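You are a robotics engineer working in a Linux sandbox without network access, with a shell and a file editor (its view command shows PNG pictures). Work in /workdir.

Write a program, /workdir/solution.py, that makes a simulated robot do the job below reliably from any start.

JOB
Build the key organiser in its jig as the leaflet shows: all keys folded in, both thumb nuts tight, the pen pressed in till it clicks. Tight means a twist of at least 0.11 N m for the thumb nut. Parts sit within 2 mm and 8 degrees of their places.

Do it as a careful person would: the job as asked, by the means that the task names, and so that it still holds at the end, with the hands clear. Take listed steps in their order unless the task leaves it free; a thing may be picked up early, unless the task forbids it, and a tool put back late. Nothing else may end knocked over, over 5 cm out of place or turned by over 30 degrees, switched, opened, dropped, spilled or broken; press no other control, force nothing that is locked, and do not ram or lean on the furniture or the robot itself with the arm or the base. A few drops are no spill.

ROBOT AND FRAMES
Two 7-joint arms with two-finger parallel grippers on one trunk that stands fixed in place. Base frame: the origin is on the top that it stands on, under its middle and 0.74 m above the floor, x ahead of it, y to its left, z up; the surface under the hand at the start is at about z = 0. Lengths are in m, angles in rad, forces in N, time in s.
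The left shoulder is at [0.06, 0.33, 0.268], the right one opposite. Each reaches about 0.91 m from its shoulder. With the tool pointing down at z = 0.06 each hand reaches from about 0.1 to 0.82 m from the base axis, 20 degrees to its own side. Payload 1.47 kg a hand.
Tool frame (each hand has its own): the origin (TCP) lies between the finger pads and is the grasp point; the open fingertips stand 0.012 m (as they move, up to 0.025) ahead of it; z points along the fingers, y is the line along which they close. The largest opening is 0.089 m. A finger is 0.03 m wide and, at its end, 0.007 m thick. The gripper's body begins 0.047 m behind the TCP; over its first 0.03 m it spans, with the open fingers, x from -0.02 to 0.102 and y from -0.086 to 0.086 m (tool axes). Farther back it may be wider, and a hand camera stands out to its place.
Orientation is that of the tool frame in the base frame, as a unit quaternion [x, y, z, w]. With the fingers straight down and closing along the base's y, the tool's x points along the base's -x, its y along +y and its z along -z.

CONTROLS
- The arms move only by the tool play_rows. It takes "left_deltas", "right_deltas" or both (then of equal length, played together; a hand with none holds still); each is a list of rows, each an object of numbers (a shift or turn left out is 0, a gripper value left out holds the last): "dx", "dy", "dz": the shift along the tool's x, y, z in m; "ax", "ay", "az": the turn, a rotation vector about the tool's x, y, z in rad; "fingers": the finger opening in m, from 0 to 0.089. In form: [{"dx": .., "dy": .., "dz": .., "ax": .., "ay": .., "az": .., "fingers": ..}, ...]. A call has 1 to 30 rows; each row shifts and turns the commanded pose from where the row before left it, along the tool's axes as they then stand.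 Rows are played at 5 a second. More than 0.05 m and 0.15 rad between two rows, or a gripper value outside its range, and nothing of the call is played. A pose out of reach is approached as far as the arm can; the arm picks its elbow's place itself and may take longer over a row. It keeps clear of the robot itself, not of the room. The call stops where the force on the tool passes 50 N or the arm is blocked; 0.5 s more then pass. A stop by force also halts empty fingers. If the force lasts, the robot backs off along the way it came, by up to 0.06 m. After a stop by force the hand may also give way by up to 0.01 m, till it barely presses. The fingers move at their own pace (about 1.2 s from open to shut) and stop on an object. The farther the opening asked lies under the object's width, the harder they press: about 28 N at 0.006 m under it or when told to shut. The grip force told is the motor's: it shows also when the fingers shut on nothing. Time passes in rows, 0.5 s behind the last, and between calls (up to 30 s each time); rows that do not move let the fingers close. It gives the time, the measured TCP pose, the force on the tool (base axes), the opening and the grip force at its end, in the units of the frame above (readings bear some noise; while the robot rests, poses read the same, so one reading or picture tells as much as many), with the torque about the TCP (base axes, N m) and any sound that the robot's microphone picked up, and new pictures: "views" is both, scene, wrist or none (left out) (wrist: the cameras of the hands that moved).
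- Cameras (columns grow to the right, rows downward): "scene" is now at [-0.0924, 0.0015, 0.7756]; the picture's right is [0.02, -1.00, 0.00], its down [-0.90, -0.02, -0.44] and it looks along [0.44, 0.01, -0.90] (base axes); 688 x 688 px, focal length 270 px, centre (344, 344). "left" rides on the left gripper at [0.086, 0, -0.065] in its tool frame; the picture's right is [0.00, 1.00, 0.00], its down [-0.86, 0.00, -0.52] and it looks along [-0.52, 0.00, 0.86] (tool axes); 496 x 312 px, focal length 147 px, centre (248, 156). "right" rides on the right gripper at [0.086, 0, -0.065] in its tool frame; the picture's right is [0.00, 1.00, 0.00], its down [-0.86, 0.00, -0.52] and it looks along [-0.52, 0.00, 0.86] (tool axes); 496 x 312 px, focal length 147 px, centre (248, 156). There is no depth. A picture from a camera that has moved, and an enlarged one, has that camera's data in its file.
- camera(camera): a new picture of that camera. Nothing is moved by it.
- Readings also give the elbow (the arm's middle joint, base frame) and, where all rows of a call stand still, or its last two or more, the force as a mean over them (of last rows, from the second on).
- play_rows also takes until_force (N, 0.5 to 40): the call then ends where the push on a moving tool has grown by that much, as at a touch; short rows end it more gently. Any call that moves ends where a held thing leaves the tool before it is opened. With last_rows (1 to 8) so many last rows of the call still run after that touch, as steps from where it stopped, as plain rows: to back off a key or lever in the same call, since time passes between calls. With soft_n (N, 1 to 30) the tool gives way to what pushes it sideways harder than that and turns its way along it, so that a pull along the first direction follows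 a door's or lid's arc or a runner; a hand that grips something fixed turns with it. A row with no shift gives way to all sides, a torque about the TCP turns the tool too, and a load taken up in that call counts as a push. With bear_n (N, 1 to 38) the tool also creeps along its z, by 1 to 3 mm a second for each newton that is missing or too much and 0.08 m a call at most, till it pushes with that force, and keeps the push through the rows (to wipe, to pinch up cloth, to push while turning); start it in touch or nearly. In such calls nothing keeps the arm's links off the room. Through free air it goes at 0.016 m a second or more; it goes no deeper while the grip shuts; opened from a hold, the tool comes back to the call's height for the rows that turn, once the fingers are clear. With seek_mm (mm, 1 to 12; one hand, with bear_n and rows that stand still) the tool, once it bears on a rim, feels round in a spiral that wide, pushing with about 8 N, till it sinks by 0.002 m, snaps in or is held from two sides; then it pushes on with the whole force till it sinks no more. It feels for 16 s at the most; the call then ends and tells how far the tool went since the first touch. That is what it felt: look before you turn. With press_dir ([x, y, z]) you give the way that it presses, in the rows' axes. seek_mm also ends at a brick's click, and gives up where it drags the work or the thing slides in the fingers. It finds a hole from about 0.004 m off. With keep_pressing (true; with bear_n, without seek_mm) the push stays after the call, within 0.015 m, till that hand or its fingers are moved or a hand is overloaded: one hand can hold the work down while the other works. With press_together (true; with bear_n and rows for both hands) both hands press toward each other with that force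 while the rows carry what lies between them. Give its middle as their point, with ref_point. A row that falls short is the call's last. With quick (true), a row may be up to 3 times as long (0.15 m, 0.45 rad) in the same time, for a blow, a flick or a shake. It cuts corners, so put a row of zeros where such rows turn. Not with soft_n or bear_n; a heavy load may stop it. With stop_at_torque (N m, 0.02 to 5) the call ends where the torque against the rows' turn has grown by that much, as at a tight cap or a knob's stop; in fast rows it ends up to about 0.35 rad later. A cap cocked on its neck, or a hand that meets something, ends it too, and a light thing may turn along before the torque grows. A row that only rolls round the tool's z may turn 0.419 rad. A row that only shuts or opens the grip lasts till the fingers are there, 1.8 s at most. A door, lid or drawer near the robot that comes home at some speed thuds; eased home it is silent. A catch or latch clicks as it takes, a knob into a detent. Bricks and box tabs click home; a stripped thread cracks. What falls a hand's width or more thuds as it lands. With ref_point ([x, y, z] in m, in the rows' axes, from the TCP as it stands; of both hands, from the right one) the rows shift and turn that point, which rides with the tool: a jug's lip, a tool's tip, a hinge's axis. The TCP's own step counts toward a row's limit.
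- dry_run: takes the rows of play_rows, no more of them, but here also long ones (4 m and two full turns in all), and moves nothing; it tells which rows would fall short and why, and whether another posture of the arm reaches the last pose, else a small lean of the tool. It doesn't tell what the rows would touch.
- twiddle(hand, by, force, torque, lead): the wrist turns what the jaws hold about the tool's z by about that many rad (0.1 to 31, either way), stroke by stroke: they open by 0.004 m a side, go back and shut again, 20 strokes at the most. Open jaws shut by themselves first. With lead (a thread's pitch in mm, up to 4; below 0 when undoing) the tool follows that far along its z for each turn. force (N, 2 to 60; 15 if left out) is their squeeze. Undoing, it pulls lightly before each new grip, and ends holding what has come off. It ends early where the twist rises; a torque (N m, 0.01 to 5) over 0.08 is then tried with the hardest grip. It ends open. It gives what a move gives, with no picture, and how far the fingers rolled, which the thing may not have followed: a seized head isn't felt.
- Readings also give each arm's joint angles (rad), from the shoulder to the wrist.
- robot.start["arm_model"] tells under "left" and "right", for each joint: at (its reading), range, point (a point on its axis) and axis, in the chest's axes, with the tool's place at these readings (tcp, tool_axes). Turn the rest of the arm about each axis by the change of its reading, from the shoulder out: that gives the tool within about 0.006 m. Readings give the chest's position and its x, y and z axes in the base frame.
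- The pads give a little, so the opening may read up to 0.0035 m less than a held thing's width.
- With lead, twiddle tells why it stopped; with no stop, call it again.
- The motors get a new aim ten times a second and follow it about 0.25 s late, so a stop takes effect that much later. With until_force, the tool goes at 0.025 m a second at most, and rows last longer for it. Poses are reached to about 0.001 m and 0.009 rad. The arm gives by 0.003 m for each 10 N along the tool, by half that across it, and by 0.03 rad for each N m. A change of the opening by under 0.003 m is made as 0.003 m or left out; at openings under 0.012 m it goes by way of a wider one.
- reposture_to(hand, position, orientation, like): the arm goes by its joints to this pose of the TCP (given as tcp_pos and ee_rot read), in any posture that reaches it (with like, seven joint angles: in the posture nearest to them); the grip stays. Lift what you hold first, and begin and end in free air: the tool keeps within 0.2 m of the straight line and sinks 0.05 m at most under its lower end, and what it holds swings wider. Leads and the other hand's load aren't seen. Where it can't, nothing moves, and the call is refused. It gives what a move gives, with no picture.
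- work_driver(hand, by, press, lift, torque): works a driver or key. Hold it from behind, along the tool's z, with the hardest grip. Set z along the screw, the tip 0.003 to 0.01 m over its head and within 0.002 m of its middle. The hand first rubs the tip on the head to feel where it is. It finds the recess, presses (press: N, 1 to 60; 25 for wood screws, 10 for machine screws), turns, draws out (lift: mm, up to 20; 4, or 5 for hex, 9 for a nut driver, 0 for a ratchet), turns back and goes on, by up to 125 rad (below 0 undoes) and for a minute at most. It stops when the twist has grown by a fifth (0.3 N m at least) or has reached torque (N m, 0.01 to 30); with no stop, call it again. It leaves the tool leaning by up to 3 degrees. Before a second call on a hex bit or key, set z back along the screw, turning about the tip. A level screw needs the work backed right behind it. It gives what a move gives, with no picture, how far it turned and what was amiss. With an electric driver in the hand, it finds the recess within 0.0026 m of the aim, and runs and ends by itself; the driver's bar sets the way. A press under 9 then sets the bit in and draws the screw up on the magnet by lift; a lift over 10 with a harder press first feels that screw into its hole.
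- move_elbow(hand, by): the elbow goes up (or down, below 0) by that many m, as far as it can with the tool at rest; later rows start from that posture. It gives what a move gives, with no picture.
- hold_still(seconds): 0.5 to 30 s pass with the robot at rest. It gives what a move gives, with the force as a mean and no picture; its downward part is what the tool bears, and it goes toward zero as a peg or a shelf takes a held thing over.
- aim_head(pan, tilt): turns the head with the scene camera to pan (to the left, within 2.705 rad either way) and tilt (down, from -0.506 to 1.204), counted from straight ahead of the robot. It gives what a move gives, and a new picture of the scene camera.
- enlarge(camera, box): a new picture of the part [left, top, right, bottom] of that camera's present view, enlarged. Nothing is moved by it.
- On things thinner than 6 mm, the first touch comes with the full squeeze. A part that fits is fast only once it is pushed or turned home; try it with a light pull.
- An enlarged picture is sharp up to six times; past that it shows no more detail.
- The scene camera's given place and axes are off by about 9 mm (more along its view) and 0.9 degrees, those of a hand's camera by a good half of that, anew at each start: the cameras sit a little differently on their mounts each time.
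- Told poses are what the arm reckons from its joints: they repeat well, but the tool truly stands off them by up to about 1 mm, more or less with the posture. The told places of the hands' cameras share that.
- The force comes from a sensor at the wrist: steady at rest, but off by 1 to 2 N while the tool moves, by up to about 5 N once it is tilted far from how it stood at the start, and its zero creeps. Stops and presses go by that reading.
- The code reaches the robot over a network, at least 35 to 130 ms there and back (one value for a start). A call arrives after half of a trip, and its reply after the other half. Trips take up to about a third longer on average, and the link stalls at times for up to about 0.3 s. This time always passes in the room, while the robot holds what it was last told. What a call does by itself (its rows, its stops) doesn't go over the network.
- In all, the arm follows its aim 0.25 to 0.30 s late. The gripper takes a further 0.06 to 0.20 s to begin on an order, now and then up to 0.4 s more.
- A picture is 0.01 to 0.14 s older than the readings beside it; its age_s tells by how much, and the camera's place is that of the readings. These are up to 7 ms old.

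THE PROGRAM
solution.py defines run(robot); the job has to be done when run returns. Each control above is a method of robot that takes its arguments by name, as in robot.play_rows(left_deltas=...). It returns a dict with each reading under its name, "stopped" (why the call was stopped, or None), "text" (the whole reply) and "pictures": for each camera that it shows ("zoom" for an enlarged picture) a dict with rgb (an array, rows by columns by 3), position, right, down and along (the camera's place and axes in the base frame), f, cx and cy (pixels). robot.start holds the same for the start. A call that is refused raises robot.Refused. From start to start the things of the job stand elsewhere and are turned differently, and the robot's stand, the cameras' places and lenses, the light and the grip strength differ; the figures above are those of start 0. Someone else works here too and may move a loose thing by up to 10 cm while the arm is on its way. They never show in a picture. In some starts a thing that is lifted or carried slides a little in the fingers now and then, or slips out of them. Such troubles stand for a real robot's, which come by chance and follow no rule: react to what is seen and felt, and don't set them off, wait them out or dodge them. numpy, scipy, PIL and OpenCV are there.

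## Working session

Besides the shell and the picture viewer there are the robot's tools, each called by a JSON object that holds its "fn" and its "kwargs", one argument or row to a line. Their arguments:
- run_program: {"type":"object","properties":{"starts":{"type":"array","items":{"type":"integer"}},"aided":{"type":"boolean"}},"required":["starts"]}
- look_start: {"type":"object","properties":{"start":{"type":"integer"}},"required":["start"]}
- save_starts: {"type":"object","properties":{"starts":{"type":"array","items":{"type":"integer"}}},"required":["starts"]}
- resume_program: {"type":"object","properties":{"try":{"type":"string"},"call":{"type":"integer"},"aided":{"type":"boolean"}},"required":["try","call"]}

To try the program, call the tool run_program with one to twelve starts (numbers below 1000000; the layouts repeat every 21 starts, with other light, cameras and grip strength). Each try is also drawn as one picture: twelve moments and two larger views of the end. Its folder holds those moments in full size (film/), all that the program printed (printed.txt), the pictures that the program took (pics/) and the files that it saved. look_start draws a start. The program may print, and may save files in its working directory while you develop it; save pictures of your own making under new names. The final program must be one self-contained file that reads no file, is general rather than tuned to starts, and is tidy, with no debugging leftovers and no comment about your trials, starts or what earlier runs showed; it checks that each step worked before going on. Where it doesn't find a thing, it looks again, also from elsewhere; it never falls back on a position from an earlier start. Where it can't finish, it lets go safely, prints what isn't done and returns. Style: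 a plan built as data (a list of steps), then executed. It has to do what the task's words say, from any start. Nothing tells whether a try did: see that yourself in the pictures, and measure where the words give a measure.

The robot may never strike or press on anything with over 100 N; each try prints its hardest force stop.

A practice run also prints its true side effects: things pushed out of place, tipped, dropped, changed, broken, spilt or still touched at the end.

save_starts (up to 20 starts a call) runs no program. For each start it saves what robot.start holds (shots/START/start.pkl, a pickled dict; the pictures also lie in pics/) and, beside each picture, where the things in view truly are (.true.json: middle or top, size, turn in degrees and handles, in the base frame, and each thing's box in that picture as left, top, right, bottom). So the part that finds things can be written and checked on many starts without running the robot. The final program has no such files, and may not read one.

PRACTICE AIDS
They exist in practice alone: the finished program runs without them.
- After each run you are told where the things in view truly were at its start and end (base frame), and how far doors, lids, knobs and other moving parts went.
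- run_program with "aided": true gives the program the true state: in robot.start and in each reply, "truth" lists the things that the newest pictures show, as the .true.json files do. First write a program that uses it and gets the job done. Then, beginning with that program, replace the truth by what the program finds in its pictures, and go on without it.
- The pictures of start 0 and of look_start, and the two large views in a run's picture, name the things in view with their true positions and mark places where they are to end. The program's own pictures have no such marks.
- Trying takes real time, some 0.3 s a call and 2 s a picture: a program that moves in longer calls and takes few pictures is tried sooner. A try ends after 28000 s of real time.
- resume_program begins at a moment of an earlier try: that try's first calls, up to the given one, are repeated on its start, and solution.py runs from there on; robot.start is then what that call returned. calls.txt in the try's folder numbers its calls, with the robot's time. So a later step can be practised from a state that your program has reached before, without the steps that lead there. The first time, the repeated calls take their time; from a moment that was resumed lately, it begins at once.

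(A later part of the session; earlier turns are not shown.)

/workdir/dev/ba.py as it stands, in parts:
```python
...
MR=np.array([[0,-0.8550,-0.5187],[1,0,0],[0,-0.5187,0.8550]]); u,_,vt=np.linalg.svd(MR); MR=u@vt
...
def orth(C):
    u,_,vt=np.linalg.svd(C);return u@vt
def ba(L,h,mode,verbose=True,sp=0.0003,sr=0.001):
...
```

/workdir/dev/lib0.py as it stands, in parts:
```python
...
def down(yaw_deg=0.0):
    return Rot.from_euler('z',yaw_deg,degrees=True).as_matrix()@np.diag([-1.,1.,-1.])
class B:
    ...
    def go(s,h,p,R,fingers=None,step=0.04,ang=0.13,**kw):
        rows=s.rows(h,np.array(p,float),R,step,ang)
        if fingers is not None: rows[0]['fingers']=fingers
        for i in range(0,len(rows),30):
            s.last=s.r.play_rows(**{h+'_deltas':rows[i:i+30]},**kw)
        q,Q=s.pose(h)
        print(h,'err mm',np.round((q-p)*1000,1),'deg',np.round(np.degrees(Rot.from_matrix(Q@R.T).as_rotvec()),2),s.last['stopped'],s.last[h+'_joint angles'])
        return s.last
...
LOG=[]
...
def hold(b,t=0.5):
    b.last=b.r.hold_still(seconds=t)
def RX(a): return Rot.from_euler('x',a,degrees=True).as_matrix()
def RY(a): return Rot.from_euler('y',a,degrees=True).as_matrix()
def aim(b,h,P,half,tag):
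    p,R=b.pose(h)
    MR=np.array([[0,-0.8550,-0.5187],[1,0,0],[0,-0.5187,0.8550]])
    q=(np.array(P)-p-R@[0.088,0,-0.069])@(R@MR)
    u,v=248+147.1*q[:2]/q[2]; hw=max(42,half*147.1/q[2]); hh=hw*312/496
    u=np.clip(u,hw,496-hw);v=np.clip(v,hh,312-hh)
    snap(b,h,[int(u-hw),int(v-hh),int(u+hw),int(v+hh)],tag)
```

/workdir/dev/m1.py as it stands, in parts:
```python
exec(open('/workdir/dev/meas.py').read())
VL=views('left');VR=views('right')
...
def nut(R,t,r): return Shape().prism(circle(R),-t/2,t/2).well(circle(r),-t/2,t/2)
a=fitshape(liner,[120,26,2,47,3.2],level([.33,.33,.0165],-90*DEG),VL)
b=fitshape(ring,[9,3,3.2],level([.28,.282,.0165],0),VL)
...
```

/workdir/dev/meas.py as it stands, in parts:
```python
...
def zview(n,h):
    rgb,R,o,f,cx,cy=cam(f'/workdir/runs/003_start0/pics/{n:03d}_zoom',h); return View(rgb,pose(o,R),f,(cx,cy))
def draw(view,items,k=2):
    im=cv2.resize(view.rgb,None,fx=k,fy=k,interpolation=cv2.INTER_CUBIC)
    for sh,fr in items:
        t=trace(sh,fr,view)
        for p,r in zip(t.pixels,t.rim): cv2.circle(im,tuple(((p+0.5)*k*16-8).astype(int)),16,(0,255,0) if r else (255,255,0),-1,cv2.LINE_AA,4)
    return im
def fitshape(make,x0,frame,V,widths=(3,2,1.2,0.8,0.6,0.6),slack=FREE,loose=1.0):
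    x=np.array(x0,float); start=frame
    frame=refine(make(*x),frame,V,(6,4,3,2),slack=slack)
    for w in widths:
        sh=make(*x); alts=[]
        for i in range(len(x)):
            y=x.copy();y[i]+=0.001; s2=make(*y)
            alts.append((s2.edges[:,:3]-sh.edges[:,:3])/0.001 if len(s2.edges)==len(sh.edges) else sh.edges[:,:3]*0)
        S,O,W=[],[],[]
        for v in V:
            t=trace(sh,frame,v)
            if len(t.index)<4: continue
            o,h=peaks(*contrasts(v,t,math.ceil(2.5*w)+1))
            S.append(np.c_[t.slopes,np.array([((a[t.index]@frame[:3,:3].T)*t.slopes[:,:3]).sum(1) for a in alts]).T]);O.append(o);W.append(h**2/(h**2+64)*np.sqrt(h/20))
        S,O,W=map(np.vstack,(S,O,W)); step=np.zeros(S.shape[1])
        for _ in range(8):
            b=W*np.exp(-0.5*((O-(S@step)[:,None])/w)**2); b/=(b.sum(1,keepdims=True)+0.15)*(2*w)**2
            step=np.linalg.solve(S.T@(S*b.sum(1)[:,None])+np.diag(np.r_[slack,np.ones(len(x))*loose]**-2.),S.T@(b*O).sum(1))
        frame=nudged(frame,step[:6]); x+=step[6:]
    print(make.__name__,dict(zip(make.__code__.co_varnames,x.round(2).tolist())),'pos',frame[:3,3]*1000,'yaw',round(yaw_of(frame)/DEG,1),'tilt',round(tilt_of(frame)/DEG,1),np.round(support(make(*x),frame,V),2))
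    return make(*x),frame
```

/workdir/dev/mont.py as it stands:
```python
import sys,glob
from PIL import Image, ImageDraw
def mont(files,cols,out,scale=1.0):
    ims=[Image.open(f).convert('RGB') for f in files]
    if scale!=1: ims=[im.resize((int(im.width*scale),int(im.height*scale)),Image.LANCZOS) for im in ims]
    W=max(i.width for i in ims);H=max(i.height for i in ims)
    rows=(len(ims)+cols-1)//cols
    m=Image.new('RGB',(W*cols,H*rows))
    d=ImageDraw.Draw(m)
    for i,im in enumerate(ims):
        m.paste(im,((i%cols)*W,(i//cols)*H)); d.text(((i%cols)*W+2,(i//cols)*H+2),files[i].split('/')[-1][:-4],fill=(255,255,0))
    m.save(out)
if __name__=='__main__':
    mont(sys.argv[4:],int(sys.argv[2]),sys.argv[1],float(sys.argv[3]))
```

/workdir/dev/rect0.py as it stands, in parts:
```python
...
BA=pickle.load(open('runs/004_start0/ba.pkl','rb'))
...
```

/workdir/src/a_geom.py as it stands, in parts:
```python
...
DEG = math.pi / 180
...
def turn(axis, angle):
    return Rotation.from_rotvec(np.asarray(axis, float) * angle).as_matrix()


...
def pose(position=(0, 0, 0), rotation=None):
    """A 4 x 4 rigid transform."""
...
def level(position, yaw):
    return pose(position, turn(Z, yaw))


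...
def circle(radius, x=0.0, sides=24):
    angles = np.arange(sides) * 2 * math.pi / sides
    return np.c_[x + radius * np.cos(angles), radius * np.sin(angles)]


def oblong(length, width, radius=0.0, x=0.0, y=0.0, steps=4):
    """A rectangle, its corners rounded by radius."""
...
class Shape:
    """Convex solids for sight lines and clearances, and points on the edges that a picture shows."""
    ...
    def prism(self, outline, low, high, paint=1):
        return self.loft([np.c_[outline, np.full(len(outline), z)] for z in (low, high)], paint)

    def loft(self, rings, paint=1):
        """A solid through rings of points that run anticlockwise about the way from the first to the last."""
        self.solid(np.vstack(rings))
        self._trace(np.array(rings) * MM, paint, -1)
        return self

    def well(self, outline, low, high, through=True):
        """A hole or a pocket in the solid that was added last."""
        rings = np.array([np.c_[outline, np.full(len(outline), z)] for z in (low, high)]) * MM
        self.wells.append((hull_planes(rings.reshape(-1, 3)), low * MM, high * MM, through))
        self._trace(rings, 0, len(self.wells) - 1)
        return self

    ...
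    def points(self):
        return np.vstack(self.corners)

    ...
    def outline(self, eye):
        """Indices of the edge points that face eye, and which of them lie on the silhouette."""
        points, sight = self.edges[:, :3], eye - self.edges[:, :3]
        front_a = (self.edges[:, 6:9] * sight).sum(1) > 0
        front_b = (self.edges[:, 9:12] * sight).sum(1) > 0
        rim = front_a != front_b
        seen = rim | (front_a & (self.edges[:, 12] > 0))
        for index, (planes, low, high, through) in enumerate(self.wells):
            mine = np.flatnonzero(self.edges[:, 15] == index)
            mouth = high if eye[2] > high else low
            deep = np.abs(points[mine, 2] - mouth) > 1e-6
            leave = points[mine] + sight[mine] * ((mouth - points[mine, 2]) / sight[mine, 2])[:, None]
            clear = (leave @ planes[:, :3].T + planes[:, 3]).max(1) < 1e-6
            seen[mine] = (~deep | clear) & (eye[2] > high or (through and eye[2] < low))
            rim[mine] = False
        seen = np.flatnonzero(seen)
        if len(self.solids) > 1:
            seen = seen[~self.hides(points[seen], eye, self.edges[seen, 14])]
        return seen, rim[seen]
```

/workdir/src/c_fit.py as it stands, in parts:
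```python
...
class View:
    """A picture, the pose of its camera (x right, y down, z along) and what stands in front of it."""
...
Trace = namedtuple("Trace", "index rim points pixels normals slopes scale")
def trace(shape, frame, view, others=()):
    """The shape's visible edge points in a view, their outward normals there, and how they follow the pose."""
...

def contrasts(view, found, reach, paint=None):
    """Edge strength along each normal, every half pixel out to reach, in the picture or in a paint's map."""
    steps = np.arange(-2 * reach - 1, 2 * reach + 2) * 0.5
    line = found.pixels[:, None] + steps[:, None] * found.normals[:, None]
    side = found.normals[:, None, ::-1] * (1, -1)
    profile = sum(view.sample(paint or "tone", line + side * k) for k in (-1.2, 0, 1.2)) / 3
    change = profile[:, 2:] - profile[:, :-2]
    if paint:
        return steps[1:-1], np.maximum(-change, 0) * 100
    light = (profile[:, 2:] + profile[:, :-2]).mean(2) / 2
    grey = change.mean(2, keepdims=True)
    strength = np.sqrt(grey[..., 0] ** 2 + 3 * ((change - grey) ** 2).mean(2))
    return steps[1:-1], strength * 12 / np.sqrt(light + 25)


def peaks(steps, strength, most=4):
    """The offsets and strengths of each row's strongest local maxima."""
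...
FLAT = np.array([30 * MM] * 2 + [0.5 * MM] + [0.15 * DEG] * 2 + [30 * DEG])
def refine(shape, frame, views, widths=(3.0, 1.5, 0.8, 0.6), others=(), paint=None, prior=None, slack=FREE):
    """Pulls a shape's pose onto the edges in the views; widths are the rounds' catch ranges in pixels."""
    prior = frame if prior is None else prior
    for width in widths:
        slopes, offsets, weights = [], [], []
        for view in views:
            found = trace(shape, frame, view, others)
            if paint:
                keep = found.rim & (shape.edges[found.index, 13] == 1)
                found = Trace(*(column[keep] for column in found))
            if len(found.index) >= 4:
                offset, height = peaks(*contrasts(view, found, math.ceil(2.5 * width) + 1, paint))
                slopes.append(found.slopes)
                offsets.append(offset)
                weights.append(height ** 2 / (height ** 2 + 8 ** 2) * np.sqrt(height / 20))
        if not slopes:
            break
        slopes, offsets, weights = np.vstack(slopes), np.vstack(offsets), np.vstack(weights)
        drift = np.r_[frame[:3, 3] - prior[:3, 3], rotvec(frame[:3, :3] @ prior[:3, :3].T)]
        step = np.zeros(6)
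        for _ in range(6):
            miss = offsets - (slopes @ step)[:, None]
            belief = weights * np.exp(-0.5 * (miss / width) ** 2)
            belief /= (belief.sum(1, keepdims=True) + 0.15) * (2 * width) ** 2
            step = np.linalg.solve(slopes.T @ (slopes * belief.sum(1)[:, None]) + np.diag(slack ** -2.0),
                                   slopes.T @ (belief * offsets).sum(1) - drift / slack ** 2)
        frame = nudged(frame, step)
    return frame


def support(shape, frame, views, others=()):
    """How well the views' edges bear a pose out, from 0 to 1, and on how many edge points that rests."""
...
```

View /workdir/pics/m.png

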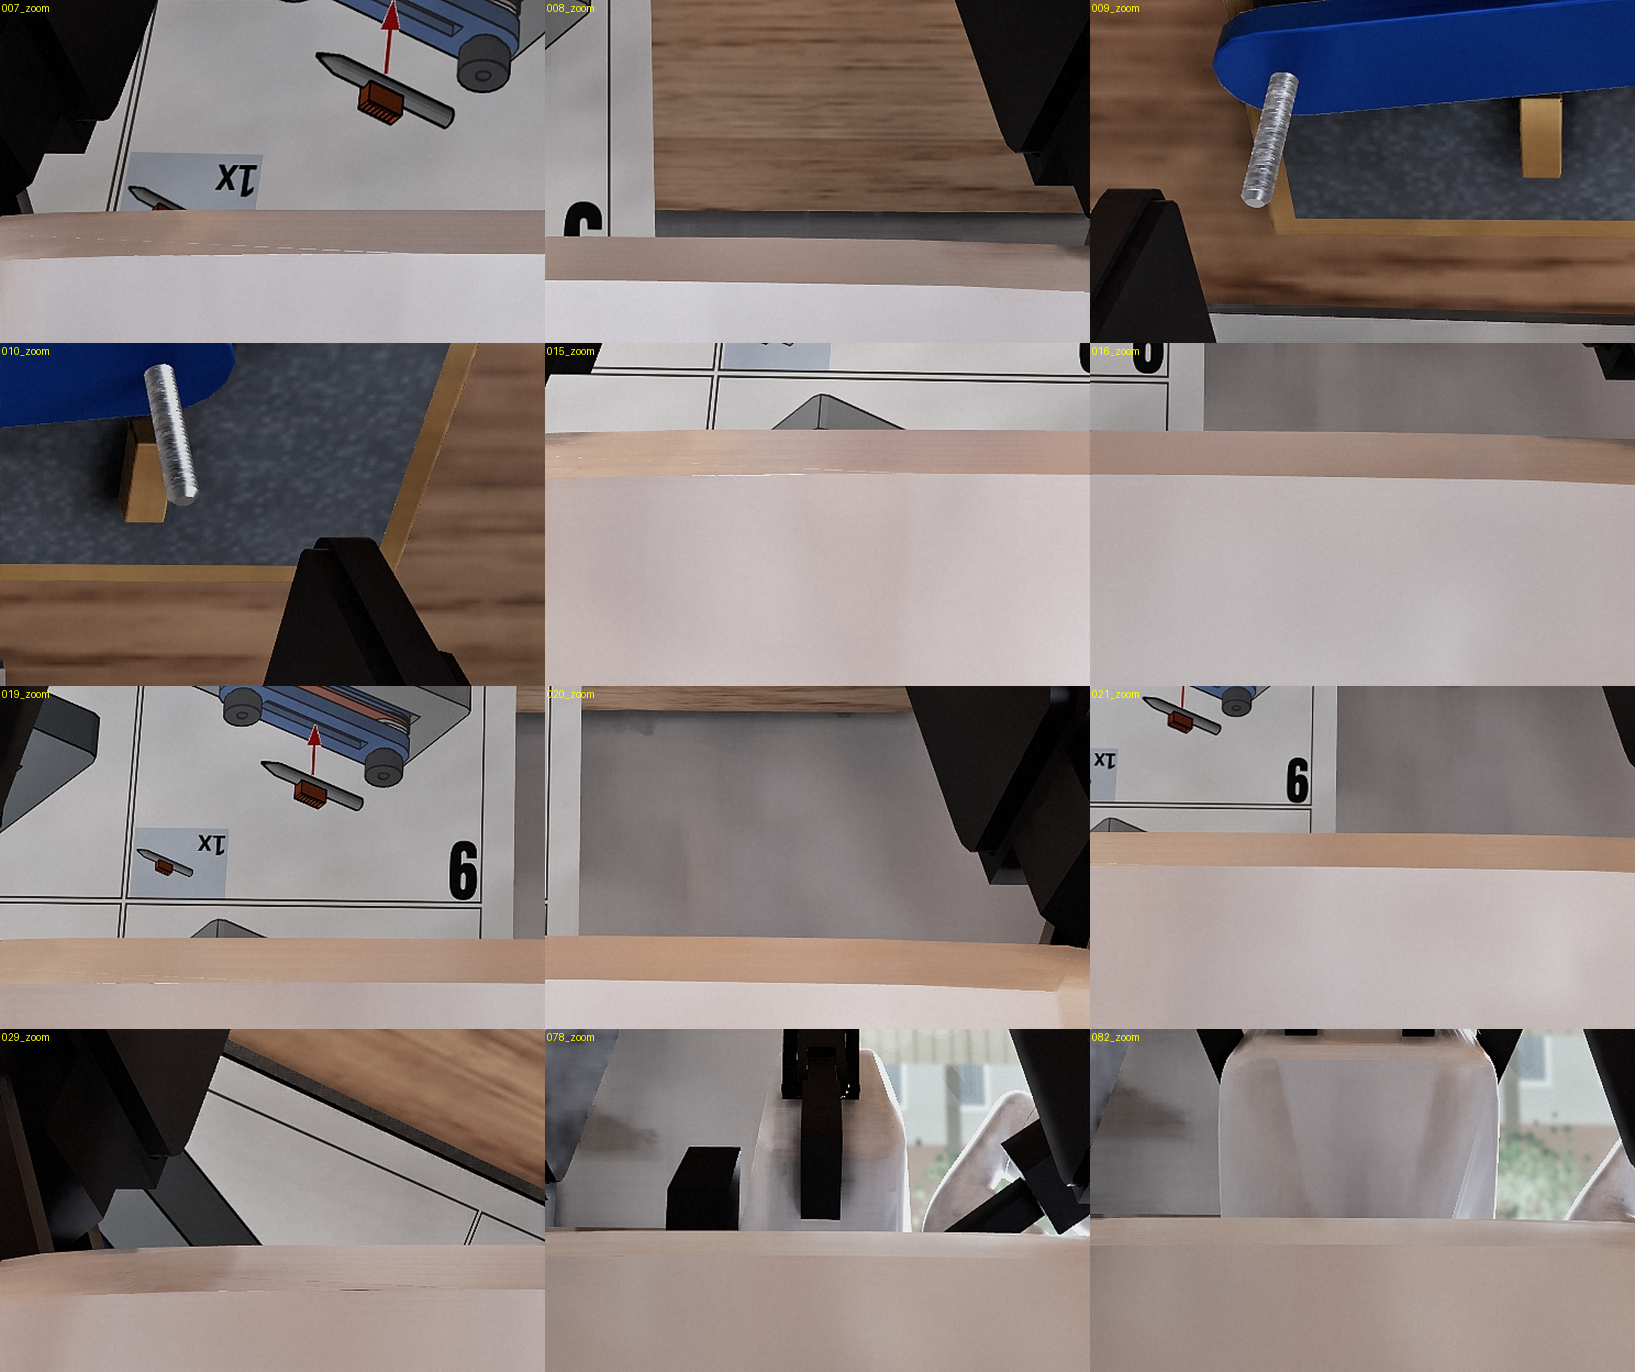

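View /workdir/pics/m2.png

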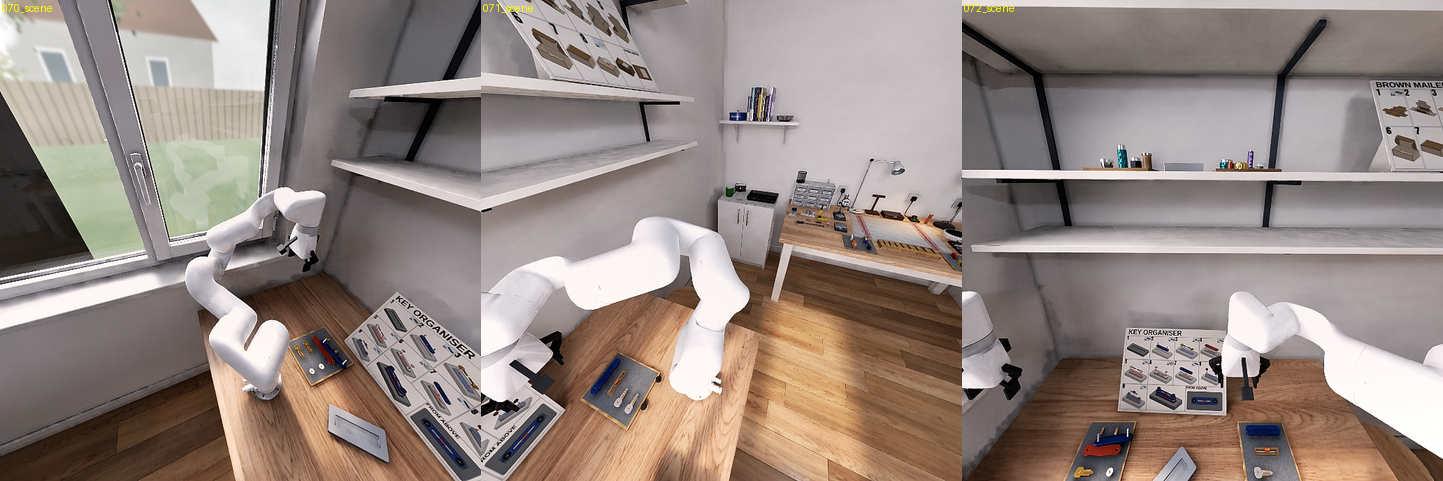

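```bash
cd /workdir; sed -i 's/u,v=248+147.1\*q\[:2\]\/q\[2\]/u,v=np.array([248,156])+147.1*q[:2]\/q[2]/' dev/lib0.py; cat dev/lib0.py > solution.py; cat >> solution.py <<'E'
def run(robot):
    b=B(robot)
    b.go('left',[0.3,0.55,0.33],down(0))
    h='right'
    b.go(h,[0.35,0.2,0.25],down(0))
    b.go(h,[0.35,0.31,0.09],down(0));hold(b)
    aim(b,h,[0.359,0.305,0.03],0.075,'post');aim(b,h,[0.366,0.258,0.03],0.03,'post');aim(b,h,[0.352,0.35,0.04],0.03,'post')
    aim(b,h,[0.28,0.282,0.018],0.03,'ring');aim(b,h,[0.28,0.358,0.018],0.03,'key')
    b.go(h,[0.30,0.31,0.08],RY(-15)@down(0));hold(b)
    aim(b,h,[0.359,0.305,0.03],0.075,'post');aim(b,h,[0.366,0.258,0.03],0.03,'post');aim(b,h,[0.352,0.35,0.04],0.03,'post')
    b.go(h,[0.26,0.31,0.06],RY(-20)@down(0));hold(b)
    aim(b,h,[0.28,0.282,0.018],0.03,'ring');aim(b,h,[0.28,0.358,0.018],0.03,'key');aim(b,h,[0.33,0.33,0.018],0.07,'liner')
    b.go(h,[0.27,0.1,0.10],down(0));hold(b)
    aim(b,h,[0.259,0.101,0.018],0.1,'jig')
    b.go(h,[0.26,0.1,0.06],down(45));hold(b)
    aim(b,h,[0.259,0.101,0.018],0.09,'jig');aim(b,h,[0.259+0.04,0.101-0.04,0.018],0.04,'jig')
    b.go(h,[0.26,0.1,0.06],down(-45));hold(b)
    aim(b,h,[0.259,0.101,0.018],0.09,'jig');aim(b,h,[0.259-0.04,0.101+0.04,0.018],0.04,'jig')
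    b.go(h,[0.35,-0.1,0.3],down(0))
    b.go('left',[0.33,0.15,0.27],down(0),fingers=0.026)
    b.go(h,[0.33,0.04,0.27],RX(50)@down(90));hold(b)
    aim(b,h,[0.33,0.15,0.28],0.11,'grip')
    b.go('left',[0.33,0.17,0.27],down(90));hold(b)
    aim(b,h,[0.33,0.17,0.28],0.11,'grip')
    pickle.dump(LOG,open('log.pkl','wb'))
E
```

```text
(no output)
```

{"fn": "run_program", "kwargs": {
  "starts": [0]
}}

```text
start 0: the program ran to its end; ended at 41 s after 38 calls; force stops 0; side effects: none; picture: runs/006_start0/film.png
truly, at the start (base frame, m): key jig middle [0.259, 0.101, 0.009], turned -45.0 degrees; post scale middle [0.359, 0.305, 0.03], turned -81.0 degrees; brass door key middle [0.28, 0.358, 0.017], turned -90.0 degrees; brass door key middle [0.235, 0.358, 0.017], turned -90.0 degrees; steel door key middle [0.28, -0.182, 0.017], turned -90.0 degrees; steel door key middle [0.235, -0.182, 0.017], turned -90.0 degrees; liner plate middle [0.33, 0.33, 0.017], turned -90.0 degrees; spacer ring middle [0.28, 0.282, 0.018], turned -90.0 degrees; spacer ring middle [0.235, 0.282, 0.018], turned -90.0 degrees; pen scale middle [0.38, -0.21, 0.02], turned -90.0 degrees; thumb nut middle [0.197, -0.19, 0.008], turned -164.0 degrees; thumb nut middle [0.199, -0.272, 0.01], turned 180.0 degrees; mini pen middle [0.33, -0.209, 0.015], turned -90.0 degrees; key organiser leaflet middle [0.535, 0.118, 0.133], turned -92.0 degrees; key organiser parts board middle [0.31, 0.33, 0.009], turned -90.0 degrees; key organiser parts board middle [0.31, -0.21, 0.008], turned -90.0 degrees
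truly, at the end (base frame, m): key jig middle [0.259, 0.101, 0.009], turned -45.0 degrees; post scale middle [0.359, 0.305, 0.03], turned -81.0 degrees; brass door key middle [0.28, 0.358, 0.017], turned -90.0 degrees; brass door key middle [0.235, 0.358, 0.017], turned -90.0 degrees; steel door key middle [0.28, -0.182, 0.017], turned -90.0 degrees; steel door key middle [0.235, -0.182, 0.017], turned -90.0 degrees; liner plate middle [0.33, 0.33, 0.017], turned -90.0 degrees; spacer ring middle [0.28, 0.282, 0.018], turned -90.0 degrees; spacer ring middle [0.235, 0.282, 0.018], turned -90.0 degrees; pen scale middle [0.38, -0.21, 0.02], turned -90.0 degrees; thumb nut middle [0.197, -0.19, 0.008], turned -164.0 degrees; thumb nut middle [0.199, -0.272, 0.01], turned 180.0 degrees; mini pen middle [0.33, -0.209, 0.015], turned -90.0 degrees; key organiser leaflet middle [0.535, 0.118, 0.133], turned -92.0 degrees; key organiser parts board middle [0.31, 0.33, 0.009], turned -90.0 degrees; key organiser parts board middle [0.31, -0.21, 0.008], turned -90.0 degrees
left err mm [ 0.1 -0.7  0.8] deg [ 0.11 -0.11  0.11] None [0.927, -1.271, -0.792, 2.135, -0.843, 1.991, -2.934]
right err mm [ 0.5 -0.5 -0.7] deg [-0.11  0.   -0.11] None [0.62, 0.534, 0.63, 1.354, -0.312, 1.353, -1.89]
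right err mm [0.3 0.8 2.1] deg [0.11 0.   0.  ] None [0.923, 1.082, 0.51, 0.852, -0.464, 1.295, -1.827]
right err mm [-0.4 -0.2 -1.5] deg [0.3  0.07 0.39] None [1.021, 0.888, 0.412, 1.246, -0.656, 1.063, -1.538]
right err mm [3.9 0.1 1.7] deg [-0.23  0.3  -0.04] None [1.114, 0.874, 0.368, 1.314, -0.733, 1.042, -1.395]
right err mm [-1.5 -0.4  0. ] deg [ 0.11 -0.23  0.  ] None [0.48, 0.257, 0.656, 2.183, -0.23, 0.764, -1.854]
right err mm [0.2 0.5 0.4] deg [0.11 0.04 0.03] None [0.401, 0.38, 0.742, 2.206, -0.403, 0.688, -2.503]
right err mm [0.7 0.5 0. ] deg [ 0.24  0.27 -0.18] None [0.648, 0.319, 0.487, 2.215, -0.234, 0.654, -1.054]
right err mm [-0.7  0.8  1.1] deg [0.   0.11 0.34] None [0.449, -0.375, 0.188, 2.196, 0.073, 1.318, -2.541]
left err mm [-1.1  1.3 -0.2] deg [-0.11  0.   -0.11] None [1.375, -0.679, -0.62, 2.395, -0.38, 1.344, -2.185]
right err mm [ 0.6 -1.1  0.4] deg [-0.27 -0.08 -0.4 ] None [2.25, -1.651, -1.218, 2.512, -1.398, 0.976, -3.056]
left err mm [0.  0.  0.4] deg [ 0.08 -0.08 -0.16] None [0.965, -0.606, -0.344, 2.428, -0.202, 1.297, -0.838]
```

```bash
cd /workdir; f=(runs/006_start0/pics/*zoom.png); python3 dev/mont.py pics/m.png 3 1.0 ${f[@]:6:5} ${f[@]:13:1} ${f[@]:15:3}
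```

```text
(no output)
```

View /workdir/pics/m.png

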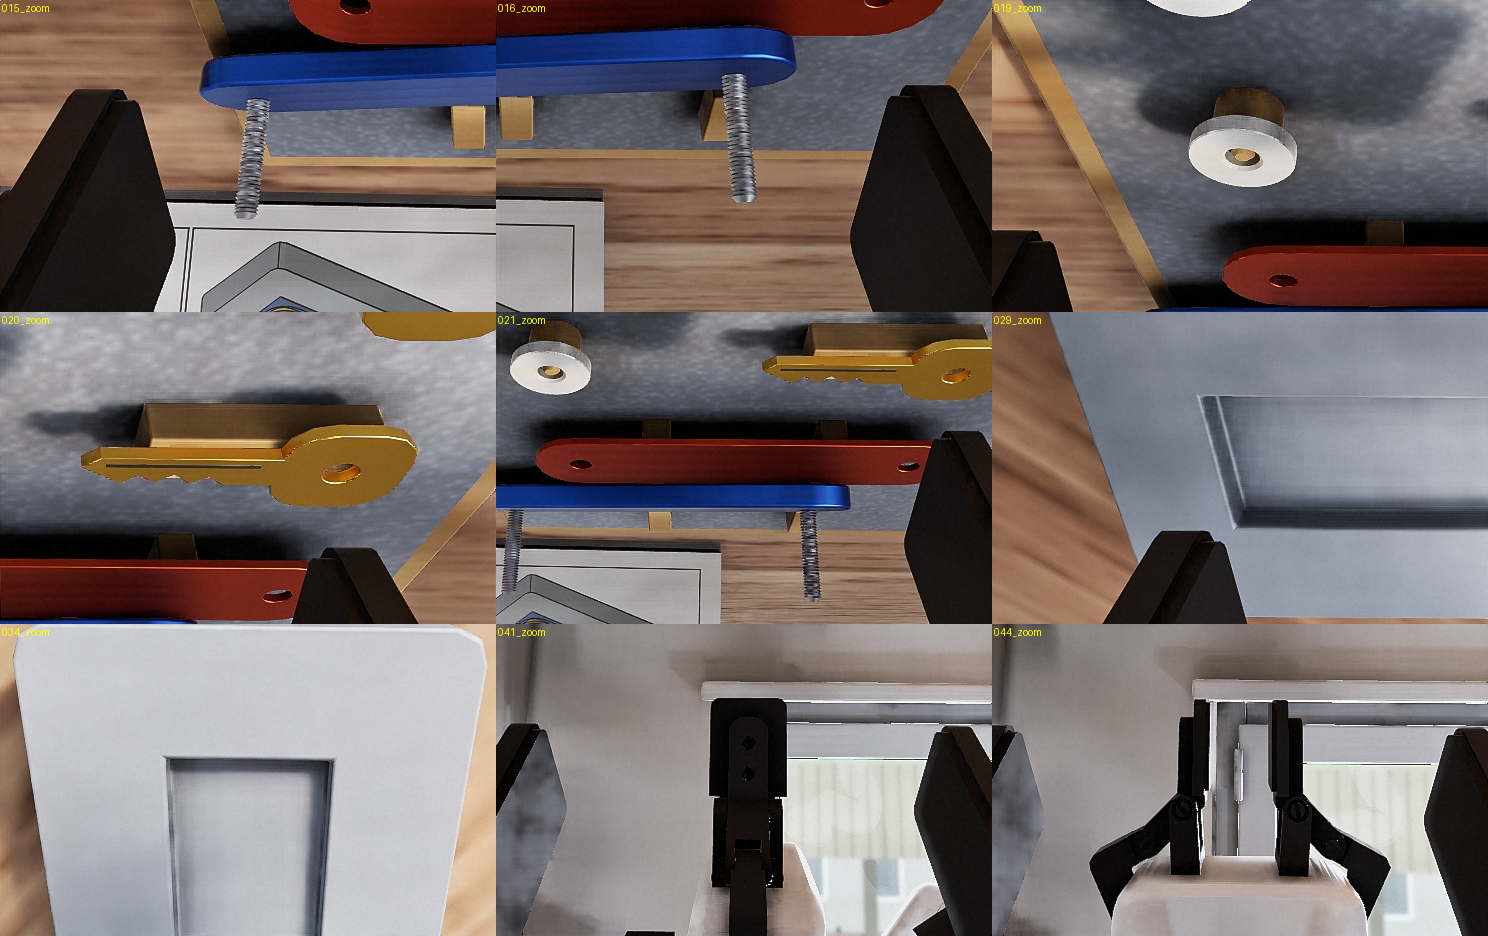

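```bash
cd /workdir; python3 - <<'E'
s=open('src/a_geom.py').read()
s=s.replace("""            seen[mine] = (~deep | clear) & (eye[2] > high or (through and eye[2] < low))
            rim[mine] = False
""","""            seen[mine] = (~deep | clear) & (eye[2] > high or (through and eye[2] < low))
            if through and (leave[deep] @ planes[:, :3].T + planes[:, 3]).max(1).min() < 1e-6:
                reach = points[mine] + sight[mine] * ((low + high - mouth - points[mine, 2]) / sight[mine, 2])[:, None]
                rim[mine] &= (reach @ planes[:, :3].T + planes[:, 3]).max(1) < 1e-6
            else:
                rim[mine] = False
""")
open('src/a_geom.py','w').write(s)
s=open('src/c_fit.py').read()
s=s.replace('''def contrasts(''','''def uncrowded(found, gap):
    """Leaves out the inner edges that run within gap pixels of the silhouette."""
    keep = np.ones(len(found.index), bool)
    if found.rim.any() and not found.rim.all():
        away = found.pixels[~found.rim, None] - found.pixels[found.rim]
        nearest = (away ** 2).sum(2).argmin(1)
        away = away[np.arange(len(nearest)), nearest]
        keep[~found.rim] = np.abs((away * found.normals[found.rim][nearest]).sum(1)) > gap
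    return Trace(*(column[keep] for column in found))


def contrasts(''')
s=s.replace("""            found = trace(shape, frame, view, others)
            if paint:""","""            found = uncrowded(trace(shape, frame, view, others), 1.5 + 2.5 * width)
            if paint:""")
s=s.replace("""        found = trace(shape, frame, view, others)
        if len(found.index) >= 4:
            offset, height = peaks(*contrasts(view, found, 3))""","""        found = uncrowded(trace(shape, frame, view, others), 2.5)
        if len(found.index) >= 4:
            offset, height = peaks(*contrasts(view, found, 3))""")
open('src/c_fit.py','w').write(s)
s=open('dev/meas.py').read()
s=s.replace("t=trace(sh,frame,v)\n            if len","t=uncrowded(trace(sh,frame,v),1.5+2.5*w)\n            if len")
s=s.replace("widths=(3,2,1.2,0.8,0.6,0.6)","widths=(2,1.2,0.8,0.6,0.6,0.6)").replace("(6,4,3,2),slack","(6,4,3,2,1),slack")
s+='''
def logview(l):
    h=l['h'];p=l['pic'];Rt=orth(np.c_[p['right'],p['down'],p['along']])@MR.T; R,m=BA[h,'tcp'][:2]
    v=View(p['rgb'],pose(np.array(l['read'][h+'_tcp_pos'])+Rt@m,Rt@R),p['f'],(p['cx'],p['cy'])); v.tool=pose(l['read'][h+'_tcp_pos'],Rt); v.gap=l['read'][h+'_finger_gap']; return v
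L6=pickle.load(open('/workdir/runs/006_start0/log.pkl','rb'))
def tagged(*t): return [logview(l) for l in L6 if l['tag'] in t]
'''
open('dev/meas.py','w').write(s)
s=open('dev/m1.py').read()
s=s[:s.index('a=fitshape')]+'''
def key(t,r,tip,hw):
    o=np.array([(10.8,4),(9.9,7.3),(7.3,9.9),(3.7,hw),(-3.7,hw),(-7.3,9.9),(-9.9,7.3),(-hw,3.7),(-hw,-3.7),(-9.9,-7.3),(-7.3,-9.9),(-3.7,-hw),(3.7,-hw),(7.3,-9.9),(9.9,-7.3),(10.8,-4),(41.1,-4),(tip,-1.3),(37,3.7),(34,1.1),(31,3.3),(28,.8),(24.9,3.6),(22,1.5),(19.2,4)])
    return Shape(1.0).prism(o,0,t).well(circle(r),0,t)
def jig(l,w,t,r,pl,pw): return Shape().prism(oblong(l,w,r),0,t).well(oblong(pl,pw),t-5,t,False)
def jig2(pd,pl,pw): return Shape().prism(oblong(160,72,6),0,18).well(oblong(pl,pw),18-pd,18,False)
def posts(l,w,t,s,r,h,c,rt):
    sh=Shape(1.0).prism(oblong(l,w,w/2,steps=5),0,t)
    for x in(s,-s): sh.loft([np.c_[circle(a,x),np.full(24,z)] for a,z in((r,t),(r,h-c),(rt,h))],2)
    return sh
V=tagged('liner','key','post','ring')
a=fitshape(liner,[120,26,2,47,3.2],level([.33,.33,.0165],-90*DEG),V,loose=.3)
b=fitshape(ring,[9,3,3.2],level([.28,.282,.0165],0),tagged('ring'),loose=.3)
k=fitshape(key,[2.2,3.15,43.9,11],level([.28,.358+.0163,.0165],-90*DEG),tagged('key'),loose=.3)
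k2=fitshape(key,[2.2,3.15,43.9,11],level([.28,-.182+.0163,.0165],-90*DEG),[zview(10,'right')]+VR,loose=.3)
c=fitshape(pens,[120,26,8,47,3.2,67,8,5],level([.38,-.21,.0165],-90*DEG),[zview(4,'right')]+VR,loose=.3)
best=None;V=tagged('post')
for ax in range(0,360,45):
    R=turn([math.cos(ax*DEG),math.sin(ax*DEG),0],18*DEG)@turn(Z,-81*DEG)
    sh=posts(120,26,6,47,2.5,32,1.5,1.3)
    fr=refine(sh,pose(np.array([.359,.305,.0305])-R[:,2]*.016,R),V,(16,12,8,6,4,3,2,1)); s=support(sh,fr,V)[0]
    if best is None or s>best[0]: best=(s,fr)
d=fitshape(posts,[120,26,6,47,2.5,32,1.5,1.3],best[1],V,loose=.3)
e=fitshape(jig,[160,72,18,5,122,28],level([.259,.101,.0005],-45*DEG),tagged('jig'),slack=FLAT,loose=.5)
e2=fitshape(jig2,[5,122,28],e[1],tagged('jig'),slack=FLAT,loose=.5)
V=tagged('post');J=tagged('jig')
Image.fromarray(np.vstack([np.hstack([draw(V[4],[d]),draw(V[2],[d])]),np.hstack([draw(J[2],[e]),draw(tagged('key')[1],[k])])])).save('/workdir/pics/m.png')
'''
open('dev/m1.py','w').write(s)
E
export OMP_NUM_THREADS=1; time python3 dev/m1.py
```

```text
liner {'l': 120.39, 'w': 25.25, 't': 1.74, 's': 47.24, 'r': 2.92} pos [330.41 330.55  16.16] yaw -89.8 tilt 1.5 [  0.7 936. ]
ring {'R': 9.1, 't': 2.64, 'r': 2.96} pos [280.47 282.14  16.17] yaw -6.5 tilt 0.7 [  0.72 114.  ]
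key {'t': 2.37, 'r': 3.16, 'tip': 43.97, 'hw': 10.9} pos [280.45 374.41  16.14] yaw -89.9 tilt 0.3 [  0.74 429.  ]
key {'t': 2.13, 'r': 2.92, 'tip': 43.91, 'hw': 10.97} pos [ 280.77 -165.55   16.9 ] yaw -89.9 tilt 0.8 [   0.83 2079.  ]
pens {'l': 119.29, 'w': 25.76, 't': 7.06, 's': 46.89, 'r': 2.81, 'sl': 67.05, 'sw': 7.48, 'sd': 3.65} pos [ 380.49 -209.46   17.68] yaw -90.0 tilt 0.5 [   0.88 4319.  ]
posts {'l': 119.76, 'w': 25.84, 't': 5.99, 's': 46.9, 'r': 2.44, 'h': 31.7, 'c': 1.64, 'rt': 1.94} pos [354.85 304.69  15.17] yaw -81.2 tilt 17.9 [   0.71 2103.  ]
jig {'l': 159.44, 'w': 71.67, 't': 15.08, 'r': 5.21, 'pl': 121.23, 'pw': 27.19} pos [259.03 101.28   3.34] yaw -45.3 tilt 0.1 [   0.78 1756.  ]
jig2 {'pd': 5.55, 'pl': 121.2, 'pw': 27.35} pos [259.1  101.33   0.23] yaw -45.3 tilt 0.0 [   0.71 1752.  ]
real	0m13.094s
user	0m12.678s
sys	0m0.315s
```

View /workdir/pics/m.png

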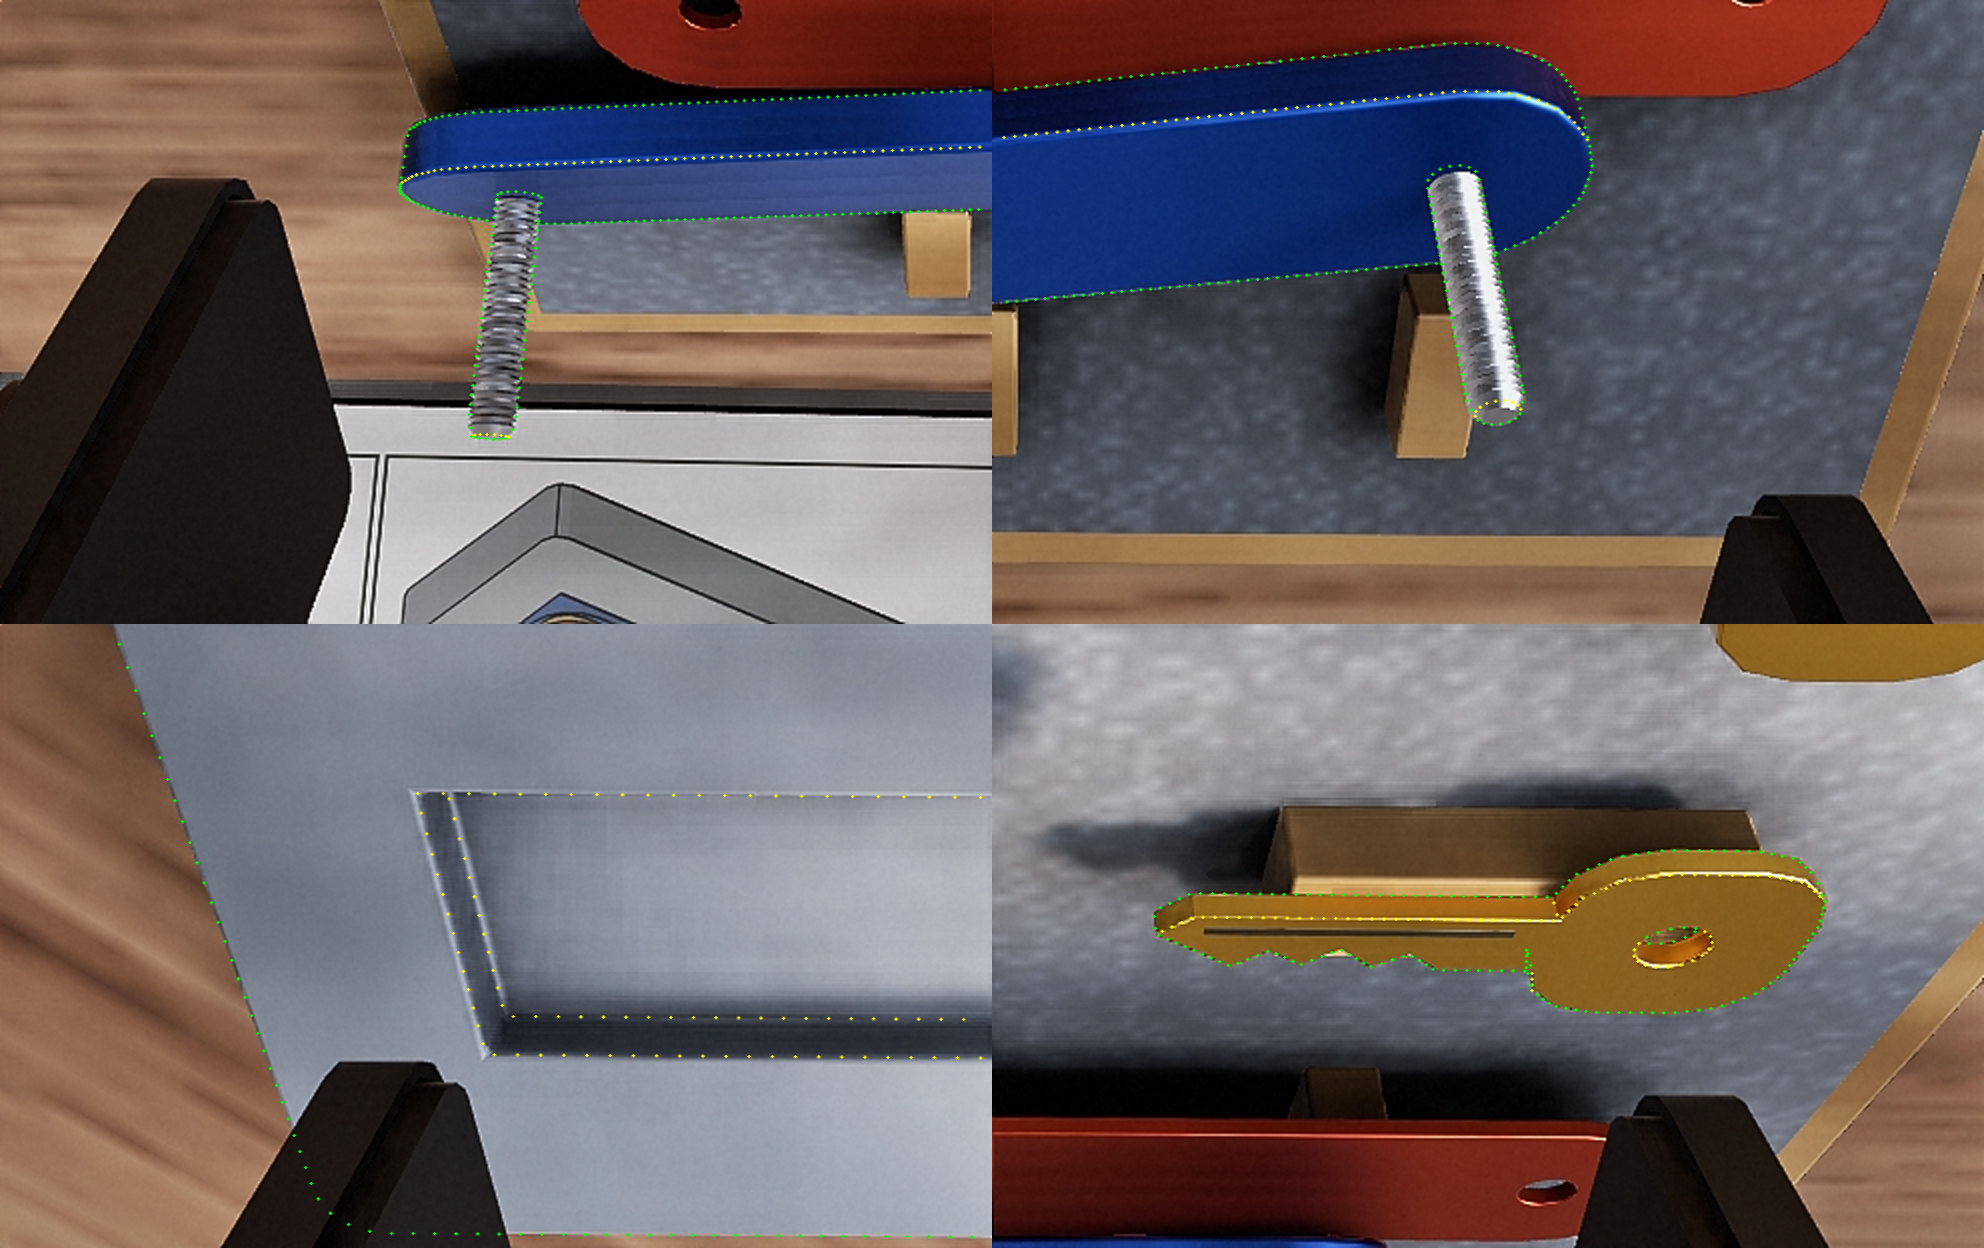

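```bash
cd /workdir
cat > dev/m2.py <<'E'
exec(open('/workdir/dev/meas.py').read())
def tip(g): return 12.3+math.sqrt(55**2-(g/2-8.95)**2)-42.04
def fingers(g,pw,pt,pz,pr,fw,ft,fz,fr,bw,bt,bz,g0):
    sh=Shape(1.5)
    for s in (1,-1):
        for w,y0,y1,z1,r,ln,paint in ((pw,g0,pt,pz,pr,40,1),(fw,pt,ft,fz,fr,42,1),(bw,ft,bt,bz,bw/2-0.01,52,1)):
            o=oblong(w,ln,r,y=z1-ln/2+tip(g),steps=3)
            ys=sorted((s*(g/2+y0),s*(g/2+y1)),reverse=True)
            sh.loft([np.c_[o[:,0],np.full(len(o),y),o[:,1]] for y in ys],paint)
    pts=sh.edges[:,:3]
    inner=np.zeros(len(pts),bool)
    for i,pl in enumerate(sh.solids): inner|=((pts@pl[:,:3].T+pl[:,3]).max(1)<0.0003)&(sh.edges[:,14]!=i)
    sh.edges[:,12]=0
    sh.edges=sh.edges[(pts[:,2]>(tip(g)-34)*MM)&~inner] if KEEP.get(g) is None else sh.edges[KEEP[g]] if len(KEEP[g])==len(pts) else sh.edges[:0]
    if KEEP.get(g) is None: KEEP[g]=(pts[:,2]>(tip(g)-34)*MM)&~inner
    return sh
names='pw,pt,pz,pr,fw,ft,fz,fr,bw,bt,bz,g0'.split(',')
x=np.array([30,2,-1,2,32,6,0,3,16,12,-8,0.])
if __name__=='__main__':
  for hands in (('left',),('right',),('left','right')):
    V=[logview(l) for l in L if l['tag']=='fing' and l['h'] in hands and l['read'][l['h']+'_finger_gap']>0.003]
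    y=x.copy()
    for w in (4,3,2,1.2,0.8,0.6,0.6):
        S,O,W=[],[],[];KEEP={}
        for v in V:
            g=v.gap*1000; sh=fingers(g,*y); t=trace(sh,v.tool,v); al=[]
            for i in range(len(y)):
                z=y.copy();z[i]+=1e-4; s2=fingers(g,*z)
                al.append((s2.edges[:,:3]-sh.edges[:,:3])/1e-4 if len(s2.edges)==len(sh.edges) else 0*sh.edges[:,:3])
            o,h=peaks(*contrasts(v,t,math.ceil(2.5*w)+1))
            S.append(np.array([((a[t.index]@v.tool[:3,:3].T)*t.slopes[:,:3]).sum(1) for a in al]).T);O.append(o);W.append(h**2/(h**2+64)*np.sqrt(h/20))
        S,O,W=map(np.vstack,(S,O,W)); step=np.zeros(len(y))
        for _ in range(8):
            b=W*np.exp(-0.5*((O-(S@step)[:,None])/w)**2); b/=(b.sum(1,keepdims=True)+0.15)*(2*w)**2
            step=np.linalg.solve(S.T@(S*b.sum(1)[:,None])+np.eye(len(y))*9,S.T@(b*O).sum(1)-(y-x)*4)
        y+=step
    print(hands,dict(zip(names,y.round(2).tolist())))
  KEEP={}
  Image.fromarray(np.hstack([draw(v,[(fingers(v.gap*1000,*y),v.tool)],1.5) for v in (V[0],V[-3])])).save('/workdir/pics/m.png')
E
export OMP_NUM_THREADS=1; time python3 dev/m2.py
```

```text
('left',) {'pw': 29.0, 'pt': 2.03, 'pz': -1.55, 'pr': 2.26, 'fw': 32.19, 'ft': 6.82, 'fz': -0.53, 'fr': 3.49, 'bw': 16.21, 'bt': 13.74, 'bz': -6.73, 'g0': 0.1}
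('right',) {'pw': 29.23, 'pt': 2.04, 'pz': -1.87, 'pr': 2.64, 'fw': 31.95, 'ft': 6.94, 'fz': -0.7, 'fr': 3.63, 'bw': 15.9, 'bt': 13.89, 'bz': -7.1, 'g0': 0.01}
('left', 'right') {'pw': 28.98, 'pt': 2.05, 'pz': -1.79, 'pr': 2.27, 'fw': 32.07, 'ft': 6.91, 'fz': -0.56, 'fr': 3.67, 'bw': 15.83, 'bt': 13.88, 'bz': -6.9, 'g0': 0.02}
real	1m36.075s
user	1m35.675s
sys	0m0.336s
```

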